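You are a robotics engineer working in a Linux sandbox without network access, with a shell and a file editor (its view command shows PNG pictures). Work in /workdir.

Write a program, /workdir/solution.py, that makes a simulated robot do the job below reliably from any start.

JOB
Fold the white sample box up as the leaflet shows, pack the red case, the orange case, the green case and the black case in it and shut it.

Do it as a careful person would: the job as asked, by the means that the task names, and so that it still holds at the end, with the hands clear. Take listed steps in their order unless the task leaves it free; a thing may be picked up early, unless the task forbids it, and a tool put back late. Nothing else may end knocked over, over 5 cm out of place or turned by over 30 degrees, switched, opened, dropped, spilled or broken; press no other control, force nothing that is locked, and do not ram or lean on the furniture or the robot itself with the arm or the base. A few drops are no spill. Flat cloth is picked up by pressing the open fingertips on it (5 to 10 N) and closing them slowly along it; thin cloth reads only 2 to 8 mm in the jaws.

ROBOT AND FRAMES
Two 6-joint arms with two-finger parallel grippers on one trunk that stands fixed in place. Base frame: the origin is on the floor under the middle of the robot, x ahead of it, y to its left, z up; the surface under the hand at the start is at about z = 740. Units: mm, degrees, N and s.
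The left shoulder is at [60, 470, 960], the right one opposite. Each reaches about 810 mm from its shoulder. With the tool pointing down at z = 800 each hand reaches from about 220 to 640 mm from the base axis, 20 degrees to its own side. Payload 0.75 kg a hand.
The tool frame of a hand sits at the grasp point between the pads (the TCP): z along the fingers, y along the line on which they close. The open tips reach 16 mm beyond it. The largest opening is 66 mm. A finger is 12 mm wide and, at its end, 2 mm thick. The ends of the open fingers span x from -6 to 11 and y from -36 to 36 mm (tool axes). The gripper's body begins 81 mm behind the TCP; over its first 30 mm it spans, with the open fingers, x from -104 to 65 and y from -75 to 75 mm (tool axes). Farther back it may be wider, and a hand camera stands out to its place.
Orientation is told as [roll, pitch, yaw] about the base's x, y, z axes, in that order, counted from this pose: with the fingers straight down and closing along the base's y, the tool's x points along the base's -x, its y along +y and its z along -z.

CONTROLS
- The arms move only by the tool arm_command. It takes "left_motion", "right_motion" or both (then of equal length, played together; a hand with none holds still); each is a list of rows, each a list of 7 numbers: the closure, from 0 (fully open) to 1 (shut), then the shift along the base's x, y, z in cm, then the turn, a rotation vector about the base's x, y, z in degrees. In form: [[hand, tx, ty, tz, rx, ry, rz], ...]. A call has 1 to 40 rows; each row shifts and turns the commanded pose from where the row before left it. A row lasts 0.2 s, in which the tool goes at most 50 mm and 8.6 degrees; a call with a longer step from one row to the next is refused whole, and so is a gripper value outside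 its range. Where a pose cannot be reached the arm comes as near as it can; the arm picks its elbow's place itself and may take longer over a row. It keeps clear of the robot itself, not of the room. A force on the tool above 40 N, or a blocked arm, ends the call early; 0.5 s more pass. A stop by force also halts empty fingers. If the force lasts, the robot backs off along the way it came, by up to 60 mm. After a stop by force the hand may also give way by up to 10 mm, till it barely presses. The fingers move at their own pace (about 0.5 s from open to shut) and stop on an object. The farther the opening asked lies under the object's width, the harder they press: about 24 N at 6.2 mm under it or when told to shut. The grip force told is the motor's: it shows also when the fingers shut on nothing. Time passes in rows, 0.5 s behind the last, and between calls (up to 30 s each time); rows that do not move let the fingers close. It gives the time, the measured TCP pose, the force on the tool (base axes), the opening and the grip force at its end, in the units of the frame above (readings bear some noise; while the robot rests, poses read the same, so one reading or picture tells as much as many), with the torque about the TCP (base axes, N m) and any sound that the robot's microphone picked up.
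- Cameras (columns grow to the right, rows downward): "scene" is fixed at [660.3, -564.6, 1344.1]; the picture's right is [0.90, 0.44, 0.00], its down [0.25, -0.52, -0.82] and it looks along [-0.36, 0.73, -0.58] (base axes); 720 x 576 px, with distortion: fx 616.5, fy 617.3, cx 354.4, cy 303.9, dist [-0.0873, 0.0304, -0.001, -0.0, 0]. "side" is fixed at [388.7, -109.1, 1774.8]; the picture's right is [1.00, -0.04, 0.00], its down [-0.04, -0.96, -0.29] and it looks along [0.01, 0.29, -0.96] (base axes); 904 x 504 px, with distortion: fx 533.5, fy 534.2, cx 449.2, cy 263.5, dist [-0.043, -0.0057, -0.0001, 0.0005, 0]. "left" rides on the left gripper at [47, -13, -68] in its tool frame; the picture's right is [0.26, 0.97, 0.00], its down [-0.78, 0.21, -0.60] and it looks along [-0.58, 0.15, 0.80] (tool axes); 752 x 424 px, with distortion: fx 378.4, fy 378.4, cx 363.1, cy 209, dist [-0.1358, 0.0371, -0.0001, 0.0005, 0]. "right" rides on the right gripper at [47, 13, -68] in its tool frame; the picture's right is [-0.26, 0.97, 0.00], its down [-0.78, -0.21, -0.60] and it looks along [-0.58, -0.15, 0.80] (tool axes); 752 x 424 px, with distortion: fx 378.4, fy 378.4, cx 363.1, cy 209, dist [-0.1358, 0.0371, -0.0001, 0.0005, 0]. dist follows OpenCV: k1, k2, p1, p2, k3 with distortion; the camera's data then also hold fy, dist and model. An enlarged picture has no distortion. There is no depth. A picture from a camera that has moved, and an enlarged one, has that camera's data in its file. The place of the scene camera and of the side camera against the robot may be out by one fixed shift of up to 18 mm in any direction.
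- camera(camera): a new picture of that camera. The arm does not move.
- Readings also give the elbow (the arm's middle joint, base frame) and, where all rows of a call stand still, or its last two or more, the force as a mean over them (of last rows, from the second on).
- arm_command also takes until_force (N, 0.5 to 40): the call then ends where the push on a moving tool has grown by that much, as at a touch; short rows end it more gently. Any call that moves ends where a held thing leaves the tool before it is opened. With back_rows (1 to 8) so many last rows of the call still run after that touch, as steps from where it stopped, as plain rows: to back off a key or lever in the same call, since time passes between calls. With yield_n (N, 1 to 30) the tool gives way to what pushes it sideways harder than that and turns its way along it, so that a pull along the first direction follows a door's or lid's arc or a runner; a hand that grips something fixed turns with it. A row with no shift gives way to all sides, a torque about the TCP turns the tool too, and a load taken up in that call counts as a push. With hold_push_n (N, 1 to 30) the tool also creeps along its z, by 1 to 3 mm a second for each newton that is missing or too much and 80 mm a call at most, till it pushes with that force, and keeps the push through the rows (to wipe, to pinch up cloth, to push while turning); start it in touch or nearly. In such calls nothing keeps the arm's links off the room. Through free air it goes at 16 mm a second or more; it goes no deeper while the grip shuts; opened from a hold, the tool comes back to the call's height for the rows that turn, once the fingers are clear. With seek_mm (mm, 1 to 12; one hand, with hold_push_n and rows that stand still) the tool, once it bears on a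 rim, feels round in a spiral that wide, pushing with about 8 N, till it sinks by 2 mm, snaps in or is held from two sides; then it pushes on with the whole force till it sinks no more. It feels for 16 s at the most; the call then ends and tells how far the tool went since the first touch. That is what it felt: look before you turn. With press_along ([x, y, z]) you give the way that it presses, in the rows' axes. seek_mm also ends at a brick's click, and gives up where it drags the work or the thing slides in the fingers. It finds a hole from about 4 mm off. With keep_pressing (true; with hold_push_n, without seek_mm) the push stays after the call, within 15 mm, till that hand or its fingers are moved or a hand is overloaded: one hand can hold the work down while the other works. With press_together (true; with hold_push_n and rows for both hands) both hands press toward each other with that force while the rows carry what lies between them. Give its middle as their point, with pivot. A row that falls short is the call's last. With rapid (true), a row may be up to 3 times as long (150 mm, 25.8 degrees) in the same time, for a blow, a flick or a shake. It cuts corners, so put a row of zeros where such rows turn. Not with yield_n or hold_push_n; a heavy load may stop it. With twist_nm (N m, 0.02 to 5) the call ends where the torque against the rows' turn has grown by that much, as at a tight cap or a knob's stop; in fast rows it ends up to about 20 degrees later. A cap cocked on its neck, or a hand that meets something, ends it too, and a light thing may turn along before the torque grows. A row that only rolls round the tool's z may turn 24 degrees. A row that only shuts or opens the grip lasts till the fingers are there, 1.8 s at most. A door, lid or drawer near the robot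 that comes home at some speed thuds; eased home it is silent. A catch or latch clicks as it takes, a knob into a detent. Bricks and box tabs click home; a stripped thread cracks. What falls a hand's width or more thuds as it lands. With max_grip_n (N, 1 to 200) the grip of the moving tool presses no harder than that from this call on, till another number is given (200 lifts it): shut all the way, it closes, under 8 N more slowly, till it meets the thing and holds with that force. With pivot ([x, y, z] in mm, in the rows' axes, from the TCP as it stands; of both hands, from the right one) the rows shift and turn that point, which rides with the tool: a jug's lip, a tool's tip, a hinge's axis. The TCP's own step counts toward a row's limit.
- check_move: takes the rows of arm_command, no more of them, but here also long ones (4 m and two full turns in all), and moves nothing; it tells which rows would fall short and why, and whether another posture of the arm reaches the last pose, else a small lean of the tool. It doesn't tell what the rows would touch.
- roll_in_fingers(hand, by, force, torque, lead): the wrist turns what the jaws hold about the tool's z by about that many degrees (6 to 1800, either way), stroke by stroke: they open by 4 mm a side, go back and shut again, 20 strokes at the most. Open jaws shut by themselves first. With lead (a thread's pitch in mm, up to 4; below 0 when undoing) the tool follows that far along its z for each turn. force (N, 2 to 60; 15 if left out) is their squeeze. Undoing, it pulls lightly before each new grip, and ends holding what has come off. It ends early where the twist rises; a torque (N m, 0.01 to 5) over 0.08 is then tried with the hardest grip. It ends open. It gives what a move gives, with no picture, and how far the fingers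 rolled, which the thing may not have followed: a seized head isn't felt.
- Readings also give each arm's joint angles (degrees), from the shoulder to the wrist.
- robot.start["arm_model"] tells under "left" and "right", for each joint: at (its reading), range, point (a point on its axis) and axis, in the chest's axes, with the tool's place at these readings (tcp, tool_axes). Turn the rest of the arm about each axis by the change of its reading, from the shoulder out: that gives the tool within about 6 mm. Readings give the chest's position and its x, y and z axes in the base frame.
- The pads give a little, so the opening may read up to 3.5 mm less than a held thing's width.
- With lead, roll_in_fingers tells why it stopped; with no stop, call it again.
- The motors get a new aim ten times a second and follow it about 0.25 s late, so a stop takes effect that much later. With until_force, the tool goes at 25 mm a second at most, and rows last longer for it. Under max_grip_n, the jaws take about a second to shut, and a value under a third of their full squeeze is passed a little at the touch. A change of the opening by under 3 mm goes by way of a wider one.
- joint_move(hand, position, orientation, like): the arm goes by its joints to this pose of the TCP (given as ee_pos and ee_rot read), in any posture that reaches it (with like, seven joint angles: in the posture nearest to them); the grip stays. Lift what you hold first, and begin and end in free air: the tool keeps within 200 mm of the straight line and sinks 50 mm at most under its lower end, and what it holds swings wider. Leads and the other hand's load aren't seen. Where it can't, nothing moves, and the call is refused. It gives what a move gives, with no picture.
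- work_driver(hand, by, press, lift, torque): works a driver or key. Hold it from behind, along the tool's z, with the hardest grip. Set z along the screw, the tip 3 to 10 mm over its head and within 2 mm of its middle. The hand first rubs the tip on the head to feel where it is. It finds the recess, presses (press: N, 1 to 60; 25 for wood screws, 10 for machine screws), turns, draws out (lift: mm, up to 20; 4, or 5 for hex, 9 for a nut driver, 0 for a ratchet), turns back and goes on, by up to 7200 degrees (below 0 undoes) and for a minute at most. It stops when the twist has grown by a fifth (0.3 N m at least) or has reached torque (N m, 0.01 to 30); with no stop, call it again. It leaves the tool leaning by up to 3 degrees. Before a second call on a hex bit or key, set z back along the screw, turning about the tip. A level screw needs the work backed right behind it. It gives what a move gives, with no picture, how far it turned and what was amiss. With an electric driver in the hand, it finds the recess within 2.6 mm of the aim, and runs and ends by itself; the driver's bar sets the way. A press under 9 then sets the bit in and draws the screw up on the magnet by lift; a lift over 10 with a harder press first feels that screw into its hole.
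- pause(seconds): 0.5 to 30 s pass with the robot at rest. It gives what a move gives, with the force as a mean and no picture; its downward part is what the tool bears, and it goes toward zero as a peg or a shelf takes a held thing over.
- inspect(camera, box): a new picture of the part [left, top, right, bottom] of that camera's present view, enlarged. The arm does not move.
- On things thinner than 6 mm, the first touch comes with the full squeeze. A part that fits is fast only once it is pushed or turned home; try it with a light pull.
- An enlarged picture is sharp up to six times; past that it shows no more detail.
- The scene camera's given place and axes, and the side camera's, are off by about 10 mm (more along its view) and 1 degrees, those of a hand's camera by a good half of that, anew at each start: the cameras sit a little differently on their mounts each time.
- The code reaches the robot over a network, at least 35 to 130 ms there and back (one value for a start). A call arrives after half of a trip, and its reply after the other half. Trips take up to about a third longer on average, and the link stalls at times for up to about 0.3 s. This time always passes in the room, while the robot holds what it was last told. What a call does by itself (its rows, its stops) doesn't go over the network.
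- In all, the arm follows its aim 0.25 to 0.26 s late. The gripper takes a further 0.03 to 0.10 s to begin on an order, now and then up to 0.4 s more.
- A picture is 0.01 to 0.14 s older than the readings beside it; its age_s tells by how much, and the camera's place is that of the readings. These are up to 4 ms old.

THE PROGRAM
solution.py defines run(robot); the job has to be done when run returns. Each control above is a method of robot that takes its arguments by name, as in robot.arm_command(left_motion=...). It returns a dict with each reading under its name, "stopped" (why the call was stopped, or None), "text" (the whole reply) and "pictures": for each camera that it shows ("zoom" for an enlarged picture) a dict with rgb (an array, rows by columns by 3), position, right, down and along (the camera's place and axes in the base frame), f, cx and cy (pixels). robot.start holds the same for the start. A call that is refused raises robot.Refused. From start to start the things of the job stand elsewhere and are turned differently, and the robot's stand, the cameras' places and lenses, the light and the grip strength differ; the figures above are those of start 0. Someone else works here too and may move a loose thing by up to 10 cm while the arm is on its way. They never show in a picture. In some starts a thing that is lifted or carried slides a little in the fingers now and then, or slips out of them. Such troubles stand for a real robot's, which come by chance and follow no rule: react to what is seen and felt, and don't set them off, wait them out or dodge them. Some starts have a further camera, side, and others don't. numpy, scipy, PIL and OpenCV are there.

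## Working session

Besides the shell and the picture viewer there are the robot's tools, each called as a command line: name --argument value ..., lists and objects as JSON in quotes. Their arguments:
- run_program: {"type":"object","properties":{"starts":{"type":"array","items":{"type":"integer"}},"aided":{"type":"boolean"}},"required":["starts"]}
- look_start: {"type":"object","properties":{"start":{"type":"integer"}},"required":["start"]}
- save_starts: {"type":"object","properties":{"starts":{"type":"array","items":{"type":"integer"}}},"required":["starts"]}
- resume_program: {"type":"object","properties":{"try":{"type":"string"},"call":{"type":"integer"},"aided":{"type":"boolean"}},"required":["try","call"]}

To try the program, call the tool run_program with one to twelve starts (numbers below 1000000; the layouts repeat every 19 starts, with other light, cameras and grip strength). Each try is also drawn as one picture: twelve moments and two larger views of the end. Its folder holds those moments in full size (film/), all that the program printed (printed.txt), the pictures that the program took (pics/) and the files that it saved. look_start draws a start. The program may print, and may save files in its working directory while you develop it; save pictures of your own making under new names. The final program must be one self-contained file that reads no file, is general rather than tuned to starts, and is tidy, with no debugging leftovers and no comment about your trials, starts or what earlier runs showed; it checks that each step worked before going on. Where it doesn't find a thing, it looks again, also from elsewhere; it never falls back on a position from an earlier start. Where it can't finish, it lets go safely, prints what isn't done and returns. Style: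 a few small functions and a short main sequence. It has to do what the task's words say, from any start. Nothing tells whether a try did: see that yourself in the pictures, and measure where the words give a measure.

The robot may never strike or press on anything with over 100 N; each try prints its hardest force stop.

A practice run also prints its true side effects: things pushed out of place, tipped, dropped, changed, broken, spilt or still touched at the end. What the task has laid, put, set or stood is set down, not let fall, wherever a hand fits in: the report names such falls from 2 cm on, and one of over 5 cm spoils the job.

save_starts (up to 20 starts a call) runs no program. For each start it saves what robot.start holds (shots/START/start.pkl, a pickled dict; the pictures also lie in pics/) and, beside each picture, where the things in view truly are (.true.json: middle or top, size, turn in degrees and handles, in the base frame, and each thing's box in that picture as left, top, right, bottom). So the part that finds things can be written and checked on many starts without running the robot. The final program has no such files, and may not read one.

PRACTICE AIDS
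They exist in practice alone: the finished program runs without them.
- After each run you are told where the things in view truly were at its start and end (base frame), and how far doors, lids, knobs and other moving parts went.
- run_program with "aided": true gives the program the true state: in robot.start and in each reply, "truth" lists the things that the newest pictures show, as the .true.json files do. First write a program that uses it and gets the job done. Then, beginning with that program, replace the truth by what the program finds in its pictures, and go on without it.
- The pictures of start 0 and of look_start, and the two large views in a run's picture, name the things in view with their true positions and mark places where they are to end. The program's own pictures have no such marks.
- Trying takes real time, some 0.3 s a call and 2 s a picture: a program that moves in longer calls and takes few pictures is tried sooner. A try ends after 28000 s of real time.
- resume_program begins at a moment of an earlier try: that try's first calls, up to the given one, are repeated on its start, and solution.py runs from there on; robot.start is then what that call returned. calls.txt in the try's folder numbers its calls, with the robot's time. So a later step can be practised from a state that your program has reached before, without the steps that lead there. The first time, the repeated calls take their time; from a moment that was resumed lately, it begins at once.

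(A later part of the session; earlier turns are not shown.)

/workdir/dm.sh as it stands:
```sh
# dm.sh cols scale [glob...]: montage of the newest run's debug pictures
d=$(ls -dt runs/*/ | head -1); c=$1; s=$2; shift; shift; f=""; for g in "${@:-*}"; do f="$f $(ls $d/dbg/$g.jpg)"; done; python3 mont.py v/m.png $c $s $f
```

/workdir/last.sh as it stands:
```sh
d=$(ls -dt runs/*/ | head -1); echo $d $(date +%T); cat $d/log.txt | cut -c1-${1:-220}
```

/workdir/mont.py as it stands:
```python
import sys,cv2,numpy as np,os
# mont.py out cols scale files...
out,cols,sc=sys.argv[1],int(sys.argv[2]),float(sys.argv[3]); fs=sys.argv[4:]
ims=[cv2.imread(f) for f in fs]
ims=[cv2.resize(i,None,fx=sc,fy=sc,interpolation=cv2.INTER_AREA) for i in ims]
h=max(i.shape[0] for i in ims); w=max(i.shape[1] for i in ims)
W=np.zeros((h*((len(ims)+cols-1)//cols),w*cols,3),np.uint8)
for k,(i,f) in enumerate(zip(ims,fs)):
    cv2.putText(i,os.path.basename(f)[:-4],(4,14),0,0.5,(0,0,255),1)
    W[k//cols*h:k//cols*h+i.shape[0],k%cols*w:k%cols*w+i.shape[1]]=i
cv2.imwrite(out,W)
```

resume_program --try "005_start13" --call 43 --aided true

```text
start 13: the program ran to its end; ended at 95 s after 38 calls; force stops 0; side effects: sample box is still touched; picture: runs/009_start13/film.png
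truly, at the start (base frame, mm): white sample box middle [433.0, 68.0, 741.0], turned -3.0 degrees; case middle [297.0, -229.0, 748.0], turned 19.0 degrees; white sample box inside top [433.0, 69.0, 743.0], turned -3.0 degrees; case middle [434.0, -370.0, 748.0], turned 130.0 degrees; case middle [514.0, -237.0, 748.0], turned 159.0 degrees; case middle [422.0, -259.0, 748.0], turned -27.0 degrees; white sample box left side middle [325.0, 73.0, 741.0], turned to 0.0 degrees (shut 90.0, open 0.0); white sample box left front ear middle [321.0, -20.0, 741.0], turned to -0.0 degrees (shut 90.0, open 0.0); white sample box left back ear middle [330.0, 163.0, 741.0], turned to 0.0 degrees (shut 90.0, open 0.0); white sample box front wall middle [429.0, -23.0, 741.0], turned to -0.0 degrees (shut 90.0, open 0.0); white sample box wall top middle [428.0, -48.0, 741.0], turned to -0.0 degrees (shut 90.0, open 0.0); white sample box inner wall middle [426.0, -72.0, 741.0], turned to 0.0 degrees (shut 90.0, open 0.0); white sample box back wall middle [438.0, 158.0, 741.0], turned to -0.0 degrees (shut 90.0, open 0.0); white sample box left lid wing middle [344.0, 251.0, 741.0], turned to 0.0 degrees (shut 90.0, open 0.0); white sample box lid middle [442.0, 244.0, 741.0], turned to -0.0 degrees (shut 90.0, open 0.0); white sample box right side middle [541.0, 63.0, 741.0], turned to 0.0 degrees (shut 90.0, open 0.0)
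truly, at the end (base frame, mm): white sample box middle [435.0, 68.0, 741.0], turned -3.0 degrees; case middle [297.0, -229.0, 748.0], turned 19.0 degrees; white sample box inside top [435.0, 70.0, 743.0], turned -3.0 degrees; case middle [434.0, -370.0, 748.0], turned 130.0 degrees; case middle [514.0, -237.0, 748.0], turned 159.0 degrees; case middle [422.0, -259.0, 748.0], turned -27.0 degrees; white sample box front wall middle [430.0, -23.0, 742.0], turned to 0.5 degrees (shut 90.0, open 0.0); white sample box back wall middle [439.0, 159.0, 741.0], turned to 0.1 degrees (shut 90.0, open 0.0); white sample box wall top middle [429.0, -47.0, 742.0], turned to 1.0 degrees (shut 90.0, open 0.0); white sample box inner wall middle [428.0, -72.0, 743.0], turned to 0.9 degrees (shut 90.0, open 0.0); white sample box right back ear middle [547.0, 153.0, 742.0], turned to 0.1 degrees (shut 90.0, open 0.0); white sample box right front ear middle [538.0, -30.0, 742.0], turned to -0.0 degrees (shut 90.0, open 0.0); white sample box lid middle [443.0, 244.0, 742.0], turned to -0.1 degrees (shut 90.0, open 0.0); white sample box left front ear middle [322.0, -19.0, 742.0], turned to -0.0 degrees (shut 90.0, open 0.0); white sample box left back ear middle [331.0, 163.0, 742.0], turned to 0.1 degrees (shut 90.0, open 0.0); white sample box right side middle [543.0, 63.0, 742.0], turned to 0.1 degrees (shut 90.0, open 0.0)
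truly, parts that move: white sample box left side turns from 90 (shut) to 0 (open) degrees: 0 at the start, 0 to 0.1 on the way, 0.1 at the end; white sample box left front ear turns from 90 (shut) to 0 (open) degrees: -0 at the start, -0 to -0 on the way, -0 at the end; white sample box left back ear turns from 90 (shut) to 0 (open) degrees: 0 at the start, 0 to 0.1 on the way, 0.1 at the end; white sample box front wall turns from 90 (shut) to 0 (open) degrees: -0 at the start, -0 to 0.5 on the way, 0.5 at the end; white sample box wall top turns from 90 (shut) to 0 (open) degrees: -0 at the start, -0 to 1 on the way, 1 at the end; white sample box inner wall turns from 90 (shut) to 0 (open) degrees: 0 at the start, 0 to 0.9 on the way, 0.9 at the end; white sample box back wall turns from 90 (shut) to 0 (open) degrees: -0 at the start, -0 to 0.1 on the way, 0.1 at the end; white sample box left lid wing turns from 90 (shut) to 0 (open) degrees: 0 at the start, 0 to 0 on the way, 0 at the end
```

```bash
cd /workdir; sh last.sh; bash dm.sh 4 0.5 '*lift*' '*zin' '*zlate'
```

```text
runs/009_start13/ 17:10:46
[45 53s] look right 0.89/187 [434.9  65.5  -3.1]  | T(433 68 741 y-3 t0) 
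[48 59s] press left tip [ 4.  53.2  2.6] dir [  1.1 -57.6 -81.7] goalerr [ 4.  -1.8  1.1] f [ 3.4 -1.1 12.3] w 0.0
[49 59s] look right 0.89/189 [435.5  65.   -3.2]  | T(434 68 741 y-3 t0) 
[49 59s] CKPT p
[55 65s]  right tip [   1.5 -167.1    1.3] dir [ -0.3  67.5 -73.7] goalerr [1.5 0.9 2.8] f [-12.8 -12.2  13.5] w 0.1
[56 66s]  right tip [   4.8 -159.4    1.5] dir [  0.3  67.3 -74. ] goalerr [ 4.8 -1.4  3. ] f [-10.3 -18.6  12.3] w 0.1
[57 66s] pic push T(434 68 741 y-3 t0) 
[58 68s]  right tip [  -3.7 -144.1   26.2] dir [ -1.   67.5 -73.8] goalerr [-3.7  5.9  1.2] f [-3.  -1.9 -8.9] w 0.1
[59 68s] pic lift T(434 68 741 y-3 t0) rim=1 in=1
[60 70s]  right tip [  -0.3 -129.3   28.7] dir [ -0.4  67.5 -73.8] goalerr [-0.3  0.7  0.7] f [-10.8 -10.    6.4] w 0.1
[61 70s] pic lift2 T(435 68 741 y-3 t0) rim=1 in=1
[62 71s]  right tip [   0.5 -103.2   25.4] dir [ -0.3  67.4 -73.9] goalerr [0.5 1.8 0.4] f [-11.4 -10.4   5.8] w 0.1
[63 71s] pic lift3 T(435 68 741 y-3 t0) rim=1 in=1
[64 72s]  right tip [ -0.8 -87.1  27. ] dir [ -0.2  67.3 -74. ] goalerr [-0.8  2.9  2. ] f [-12.  -10.5   6.3] w 0.1
[65 72s] snap in T(435 68 741 y-3 t0) rim=1 in=1
[67 74s] snap off T(435 68 741 y-3 t0) rim=1 in=1
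[68 76s]  right tip [ -1.1 -68.7  27.2] dir [  0.3  67.5 -73.8] goalerr [-1.1  3.3  2.2] f [-12.  -11.8   6.1] w 0.1
[69 76s] snap in T(435 68 741 y-3 t0) rim=1 in=1
[71 77s] snap off T(435 68 741 y-3 t0) rim=1 in=1
[72 79s]  right tip [  0.6 -51.4  28.5] dir [  0.6  67.6 -73.7] goalerr [0.6 3.5 3.4] f [-12.8 -12.3   6. ] w 0.1
[73 79s] snap in T(435 68 741 y-3 t0) rim=1 in=1
[75 81s] snap off T(435 68 741 y-3 t0) rim=1 in=1
[76 83s]  right tip [ -0.9 -37.1  29. ] dir [  0.1  67.7 -73.6] goalerr [-0.9  2.9  4. ] f [-13.5 -12.4   6. ] w 0.1
[77 83s] snap in T(435 68 741 y-3 t0) rim=1 in=1
[79 84s] snap off T(435 68 741 y-3 t0) rim=1 in=1
[81 95s] snap late T(435 68 741 y-3 t0) rim=1 in=1
[81 95s]  left tip [ 3.4 53.6  2.6] dir [  1.2 -57.6 -81.7] goalerr [ 4.  -1.8  1.1] f [ 3.4 -1.1 12.3] w 0.0
[81 95s] CKPT a
```

View /workdir/v/m.png

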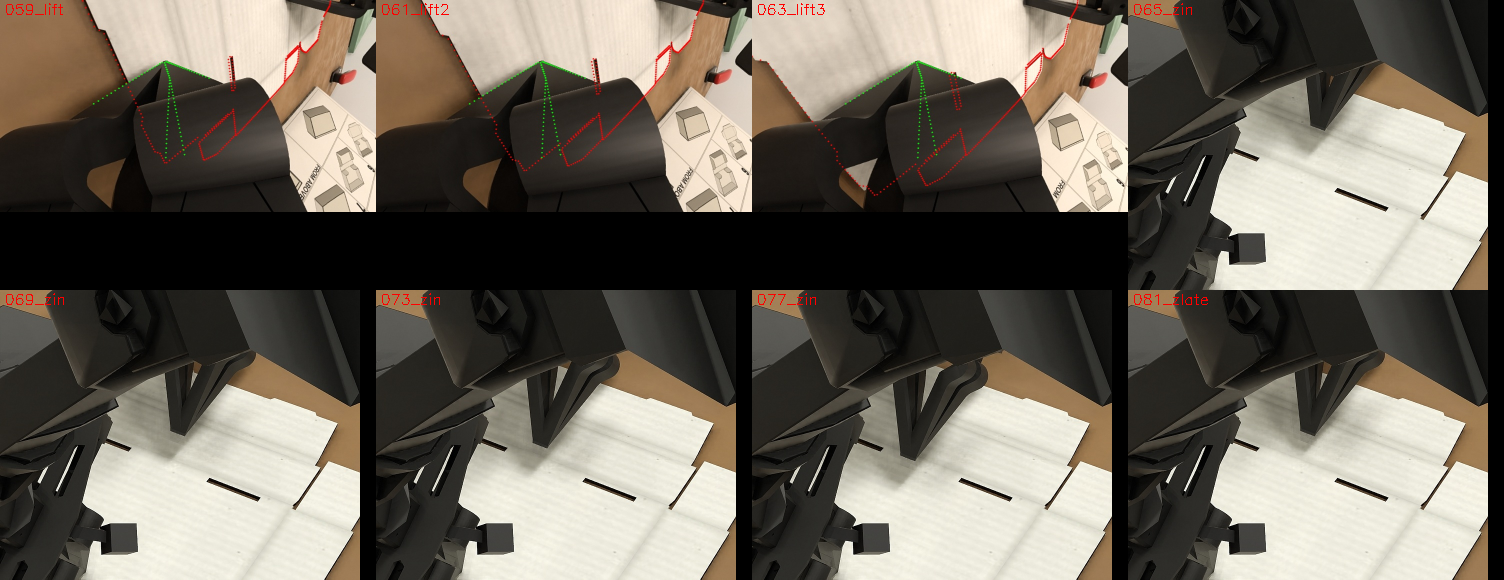

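```bash
cd /workdir && ls && cat src/a_geo.py src/b_arm.py
```

```text
an.py
build.sh
cal13.pkl
dm.sh
exp.py
geo.py
last.sh
mont.py
pics
rect.py
runs
shots
solution.py
src
start0
v
import cv2
import numpy as np

X, Y, Z = np.eye(3)
DOWN = np.diag([-1., 1., -1.])


# ---------------------------------------------------------------- geometry
def turn(vector):
    """Rotation matrix of a rotation vector in degrees."""
    return cv2.Rodrigues(np.radians(np.asarray(vector, float)))[0]


def turn_of(rotation):
    """Rotation vector in degrees of a rotation matrix."""
    return np.degrees(cv2.Rodrigues(np.ascontiguousarray(rotation))[0].ravel())


def frame(rotation=np.eye(3), origin=(0, 0, 0)):
    out = np.eye(4)
    out[:3, :3], out[:3, 3] = rotation, origin
    return out


def apply(pose, points):
    return np.asarray(points, float) @ pose[:3, :3].T + pose[:3, 3]


def about(point, vector):
    """Rigid turn by a rotation vector about a point."""
    rotation = turn(vector)
    return frame(rotation, point - rotation @ point)


def shifted(pose, shift):
    return frame(pose[:3, :3], pose[:3, 3] + shift)


def gap(a, b):
    """Shift and turn that lead from pose a to pose b."""
    return np.r_[b[:3, 3] - a[:3, 3], turn_of(b[:3, :3] @ a[:3, :3].T)]


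def advance(pose, step):
    return frame(turn(step[3:]) @ pose[:3, :3], pose[:3, 3] + step[:3])


def unit(v):
    return v / (np.linalg.norm(v, axis=-1, keepdims=True) + 1e-12)


def wrap(angle):
    return (angle + 180) % 360 - 180


def sin(angle):
    return np.sin(np.radians(angle))


def cos(angle):
    return np.cos(np.radians(angle))


def heading(v):
    return np.degrees(np.arctan2(v[1], v[0]))


def hand_pose(point, along, across):
    """Hand at a point, its fingers pointing along one direction and closing along another."""
    z = unit(np.asarray(along, float))
    y = unit(across - z * (z @ across))
    return frame(np.array([np.cross(y, z), y, z]).T, point)


# ---------------------------------------------------------------- arms
UPPER, FORE, HAND, KINK = 305.94, 300., 200., 11.31
OPEN = 66.
TIP = frame(origin=(2.7, 0, 16.5))          # middle of the fingertips' edges in the tool frame
LOW = np.array([-170, -95, 22, -168, 8, -168])
HIGH = np.array([170, 66, 170, 168, 121, 168])
SOFTNESS = np.array([.5, .17, .19, 1.5, .7, 1.5])      # degrees per N m
ARM_SIGMA = np.r_[.7, 1, 1, 2.5, 2.5, 2.5, .1, .2, 3, 3, 3, 7, 7, 12, .6, .6, .6]


def links(shoulder, q):
    """Joint points, joint axes and tool pose of an arm at joint angles q."""
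    waist = turn(Z * q[0])
    fore = waist @ turn(Y * (q[1] + q[2]))
    rolled = fore @ turn(Z * q[3])
    tool = rolled @ turn(Y * q[4]) @ turn(Z * q[5])
    elbow = shoulder + UPPER * waist @ [sin(q[1] + KINK), 0, cos(q[1] + KINK)]
    wrist = elbow + FORE * fore[:, 2]
    points = np.array([shoulder, shoulder, elbow, wrist, wrist, wrist])
    axes = np.array([Z, waist[:, 1], waist[:, 1], fore[:, 2], rolled[:, 1], tool[:, 2]])
    return points, axes, frame(tool, wrist + HAND * tool[:, 2])


def solve_joints(shoulder, tool):
    """Joint angles for a tool pose; beyond its reach the arm comes out straight."""
    w = tool[:3, 3] - HAND * tool[:3, 2] - shoulder
    d = np.clip(np.linalg.norm(w), 50, UPPER + FORE - .01)
    slope = heading([w[2], np.hypot(w[0], w[1])])
    upper = slope - np.degrees(np.arccos((UPPER ** 2 + d * d - FORE ** 2) / (2 * UPPER * d)))
    fore = slope + np.degrees(np.arccos((FORE ** 2 + d * d - UPPER ** 2) / (2 * FORE * d)))
    m = (turn(Z * heading(w)) @ turn(Y * fore)).T @ tool[:3, :3]
    return np.array([heading(w), upper - KINK, fore - upper + KINK, heading(m[:, 2]),
                     np.degrees(np.arccos(np.clip(m[2, 2], -1, 1))), heading([-m[2, 0], m[2, 1]])])


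def weight_torques(q):
    """Rough torque of the arm's own weight about each joint."""
    points, axes, tool = links(np.zeros(3), q)
    masses = np.array([points[2], points[3], apply(tool, [-15, 0, -110])])
    carried = np.array([[0, 0, 0], [.9, .5, .8], [0, .5, .8], [0, 0, .8], [0, 0, .8], [0, 0, .8]])
    lever = carried @ masses - carried.sum(1)[:, None] * points
    return np.einsum('ij,ij->i', axes, np.cross(lever, -Z)) / 100


def giving(shoulder, q, force):
    """How far each joint gives way when the fingertips push with this force."""
    points, axes, tool = links(shoulder, q)
    return SOFTNESS * (np.cross(axes, apply(tool, TIP[:3, 3]) - points) @ force) / 1000


class Failed(Exception):
    """A step of the job did not work."""


class Arm:
    """One arm: its calibrated fingertip pose, and moves that allow for sag and friction."""

    def __init__(self, robot, side, errors):
        self.robot, self.side, self.errors = robot, side, errors
        self.sign = 1 if side == 'left' else -1
        self.shoulder = np.array([60., 470. * self.sign, 960.])
        self.servo = np.array([[0, 0, .25, 0], [0, .2, .4, .1], [0, .15, .3, .08],
                               [0, .9, .35, 0], [0, .25, .35, 0], [0, .8, .35, 0]])
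        self.servo_cov = np.array([np.diag([.3, g, .15, h]) ** 2 for g, h in
                                   [(0, 0), (.07, .03), (.1, .04), (.4, .1), (.3, .1), (.8, .1)]])
        self.read(robot.start)
        self.mount = np.linalg.inv(self.reading) @ camera_pose(robot.start['pictures'][side])
        self.way, self.grip = np.zeros(6), OPEN
        self.resync()

    def read(self, reply):
        roll, pitch, yaw = reply[self.side + '_ee_rot']
        rotation = turn(Z * yaw) @ turn(Y * pitch) @ turn(X * roll) @ DOWN
        self.reading = frame(rotation, reply[self.side + '_ee_pos'])
        self.q = solve_joints(self.shoulder, self.reading)
        self.width = reply[self.side + '_gripper_width']
        self.force = np.array(reply[self.side + '_contact_force'])

    def resync(self):
        """Take the arm's aim to be the one that would hold it where it is."""
        self.way, self.goal, self.push = np.zeros(6), self.q, np.zeros(3)
        self.aim = links(self.shoulder, self.q - self.lag(self.q, self.way))[2]

    def true_tool(self, q, errors=None):
        e = self.errors if errors is None else errors
        bent = q + e[:6] + np.r_[0, e[6:8], 0, 0, 0] * weight_torques(q)
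        return shifted(links(self.shoulder, bent)[2], e[8:11])

    def true_mount(self, errors=None):
        e = self.errors if errors is None else errors
        return self.mount @ frame(turn(e[14:17]), e[11:14])

    @property
    def tip(self):
        return self.true_tool(self.q) @ TIP

    def joints_for(self, tip):
        e = self.errors
        q = solve_joints(self.shoulder, shifted(tip @ np.linalg.inv(TIP), -e[8:11])) - e[:6]
        return q - np.r_[0, e[6:8], 0, 0, 0] * weight_torques(q)

    def slack(self, tip):
        """How far in degrees the joints stay from their limits at this fingertip pose."""
        q = self.joints_for(tip)
        return min((q - LOW).min(), (HIGH - q).min())

    def lag_terms(self, q, way):
        load = weight_torques(q)
        return np.c_[np.ones(6), load, -way, -way * abs(load)]

    def lag(self, q, way):
        """How far each joint stays off its aim after moving the given way."""
        return (self.lag_terms(q, way) * self.servo).sum(1)

    def learn(self, moved):
        seen = wrap(self.q - solve_joints(self.shoulder, self.aim)) - self.lag(self.q, self.way)
        for j, h in enumerate(self.lag_terms(self.q, self.way)):
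            if moved[j] and abs(seen[j]) < 2.5:
                cov = self.servo_cov[j] + np.diag([.08, 0, .03, 0]) ** 2
                gain = cov @ h / (h @ cov @ h + .15 ** 2)
                self.servo[j] += gain * seen[j]
                self.servo_cov[j] = cov - np.outer(gain, h @ cov)

    def rows_for(self, path, grips, pushes):
        """Command rows that carry the joints along a path."""
        rows, last = [], self.goal.copy()
        for q, grip, push in zip(path, grips, pushes):
            moving = abs(q - last) > .12
            self.way = np.where(moving, np.sign(q - last), self.way)
            last = np.where(moving, q, last)
            rows += self.rows_to(q - self.lag(q, self.way) + giving(self.shoulder, q, push), grip)
        self.goal, self.push = path[-1], pushes[-1]
        return rows

    def rows_to(self, joints, grip):
        aim = links(self.shoulder, joints)[2]
        step, self.aim, self.grip = gap(self.aim, aim), aim, grip
        count = int(max(np.linalg.norm(step[:3]) / 49, np.linalg.norm(step[3:]) / 8.4)) + 1
        row = np.r_[np.clip(1 - grip / OPEN, 0, 1), step[:3] / 10 / count, step[3:] / count]
        return [row.tolist()] * count

    def send(self, rows, **options):
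        for first in range(0, len(rows), 40):
            reply = self.robot.arm_command(**{self.side + '_motion': rows[first:first + 40]}, **options)
            self.read(reply)
            if reply['stopped']:
                self.resync()
                raise Failed(f"the {self.side} arm was stopped: {reply['stopped']}")
        return reply

    def follow(self, tips, grip=None, speed=100., push=(0, 0, 0), free=True, **options):
        """Lead the fingertips through poses along straight lines, at about this many mm a second."""
        widths = np.broadcast_to(self.grip if grip is None else grip, len(tips))
        path, grips, pushes, force = [], [], [], self.push
        pose, width = self.true_tool(self.goal) @ TIP, self.grip if np.ndim(grip) else widths[0]
        for tip, end_width, end_force in zip(tips, widths, np.broadcast_to(push, (len(tips), 3))):
            step = gap(pose, tip)
            count = int(np.ceil(max(np.linalg.norm(step[:3]), 4 * np.linalg.norm(step[3:]), .1,
                                    np.linalg.norm(end_force - force)) / (speed * .2)))
            for share in np.arange(1, count + 1) / count:
                path.append(self.joints_for(advance(pose, step * share)))
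                grips.append(width + (end_width - width) * share)
                pushes.append(force + (end_force - force) * share)
            pose, width, force = tip, end_width, end_force
        return self.run(path, grips, pushes, free and not np.any(pushes), **options)

    def run(self, path, grips, pushes, free, **options):
        if (np.array(path) < LOW - 4).any() or (np.array(path) > HIGH + 4).any():
            raise Failed(f'the {self.side} arm cannot reach that far')
        before = self.q
        reply = self.send(self.rows_for(path, grips, pushes), **options)
        if free:
            recent = path[-1] - ([before] + path)[max(len(path) - 4, 0)]
            self.learn((recent * self.way > .4) & ((self.q - before) * self.way > .3))
        return reply

    def swing(self, tip, grip=None):
        """Go to a pose through free air, all joints turning evenly."""
        start, end = self.goal, self.joints_for(tip)
        travel = gap(links(self.shoulder, start)[2], links(self.shoulder, end)[2])
        count = int(max(np.linalg.norm(travel[:3]) / 32, abs(end - start).max() / 9, np.linalg.norm(travel[3:]) / 6.5)) + 1
        path = [start + (end - start) * k / count for k in range(1, count + 1)]
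        self.run(path, [self.grip if grip is None else grip] * count, np.zeros((count, 3)), True)

    def settle(self, tip, within=1.2, tries=4):
        """Correct what friction left over until the fingertips are at the pose."""
        goal = self.joints_for(tip)
        for _ in range(tries):
            left = gap(self.tip, tip)
            if np.linalg.norm(left[:3]) < within and np.linalg.norm(left[3:]) < 1.5:
                break
            short, aim = goal - self.q, solve_joints(self.shoulder, self.aim)
            moving = abs(short) > [.06, .07, .07, .2, .15, .4]
            way = np.where(moving, np.sign(short), self.way)
            reverse = self.lag(goal, self.way) - self.lag(goal, way)
            self.way, before = way, self.q
            self.send(self.rows_to(aim + short * moving + .8 * reverse, self.grip))
            self.learn((self.q - before) * way > .3)
        self.goal = goal if abs(goal - self.q).max() < .5 else self.q

    def go(self, tip, grip=None, speed=120., within=1.2):
        self.follow([tip], grip, speed)
        self.settle(tip, within)
```

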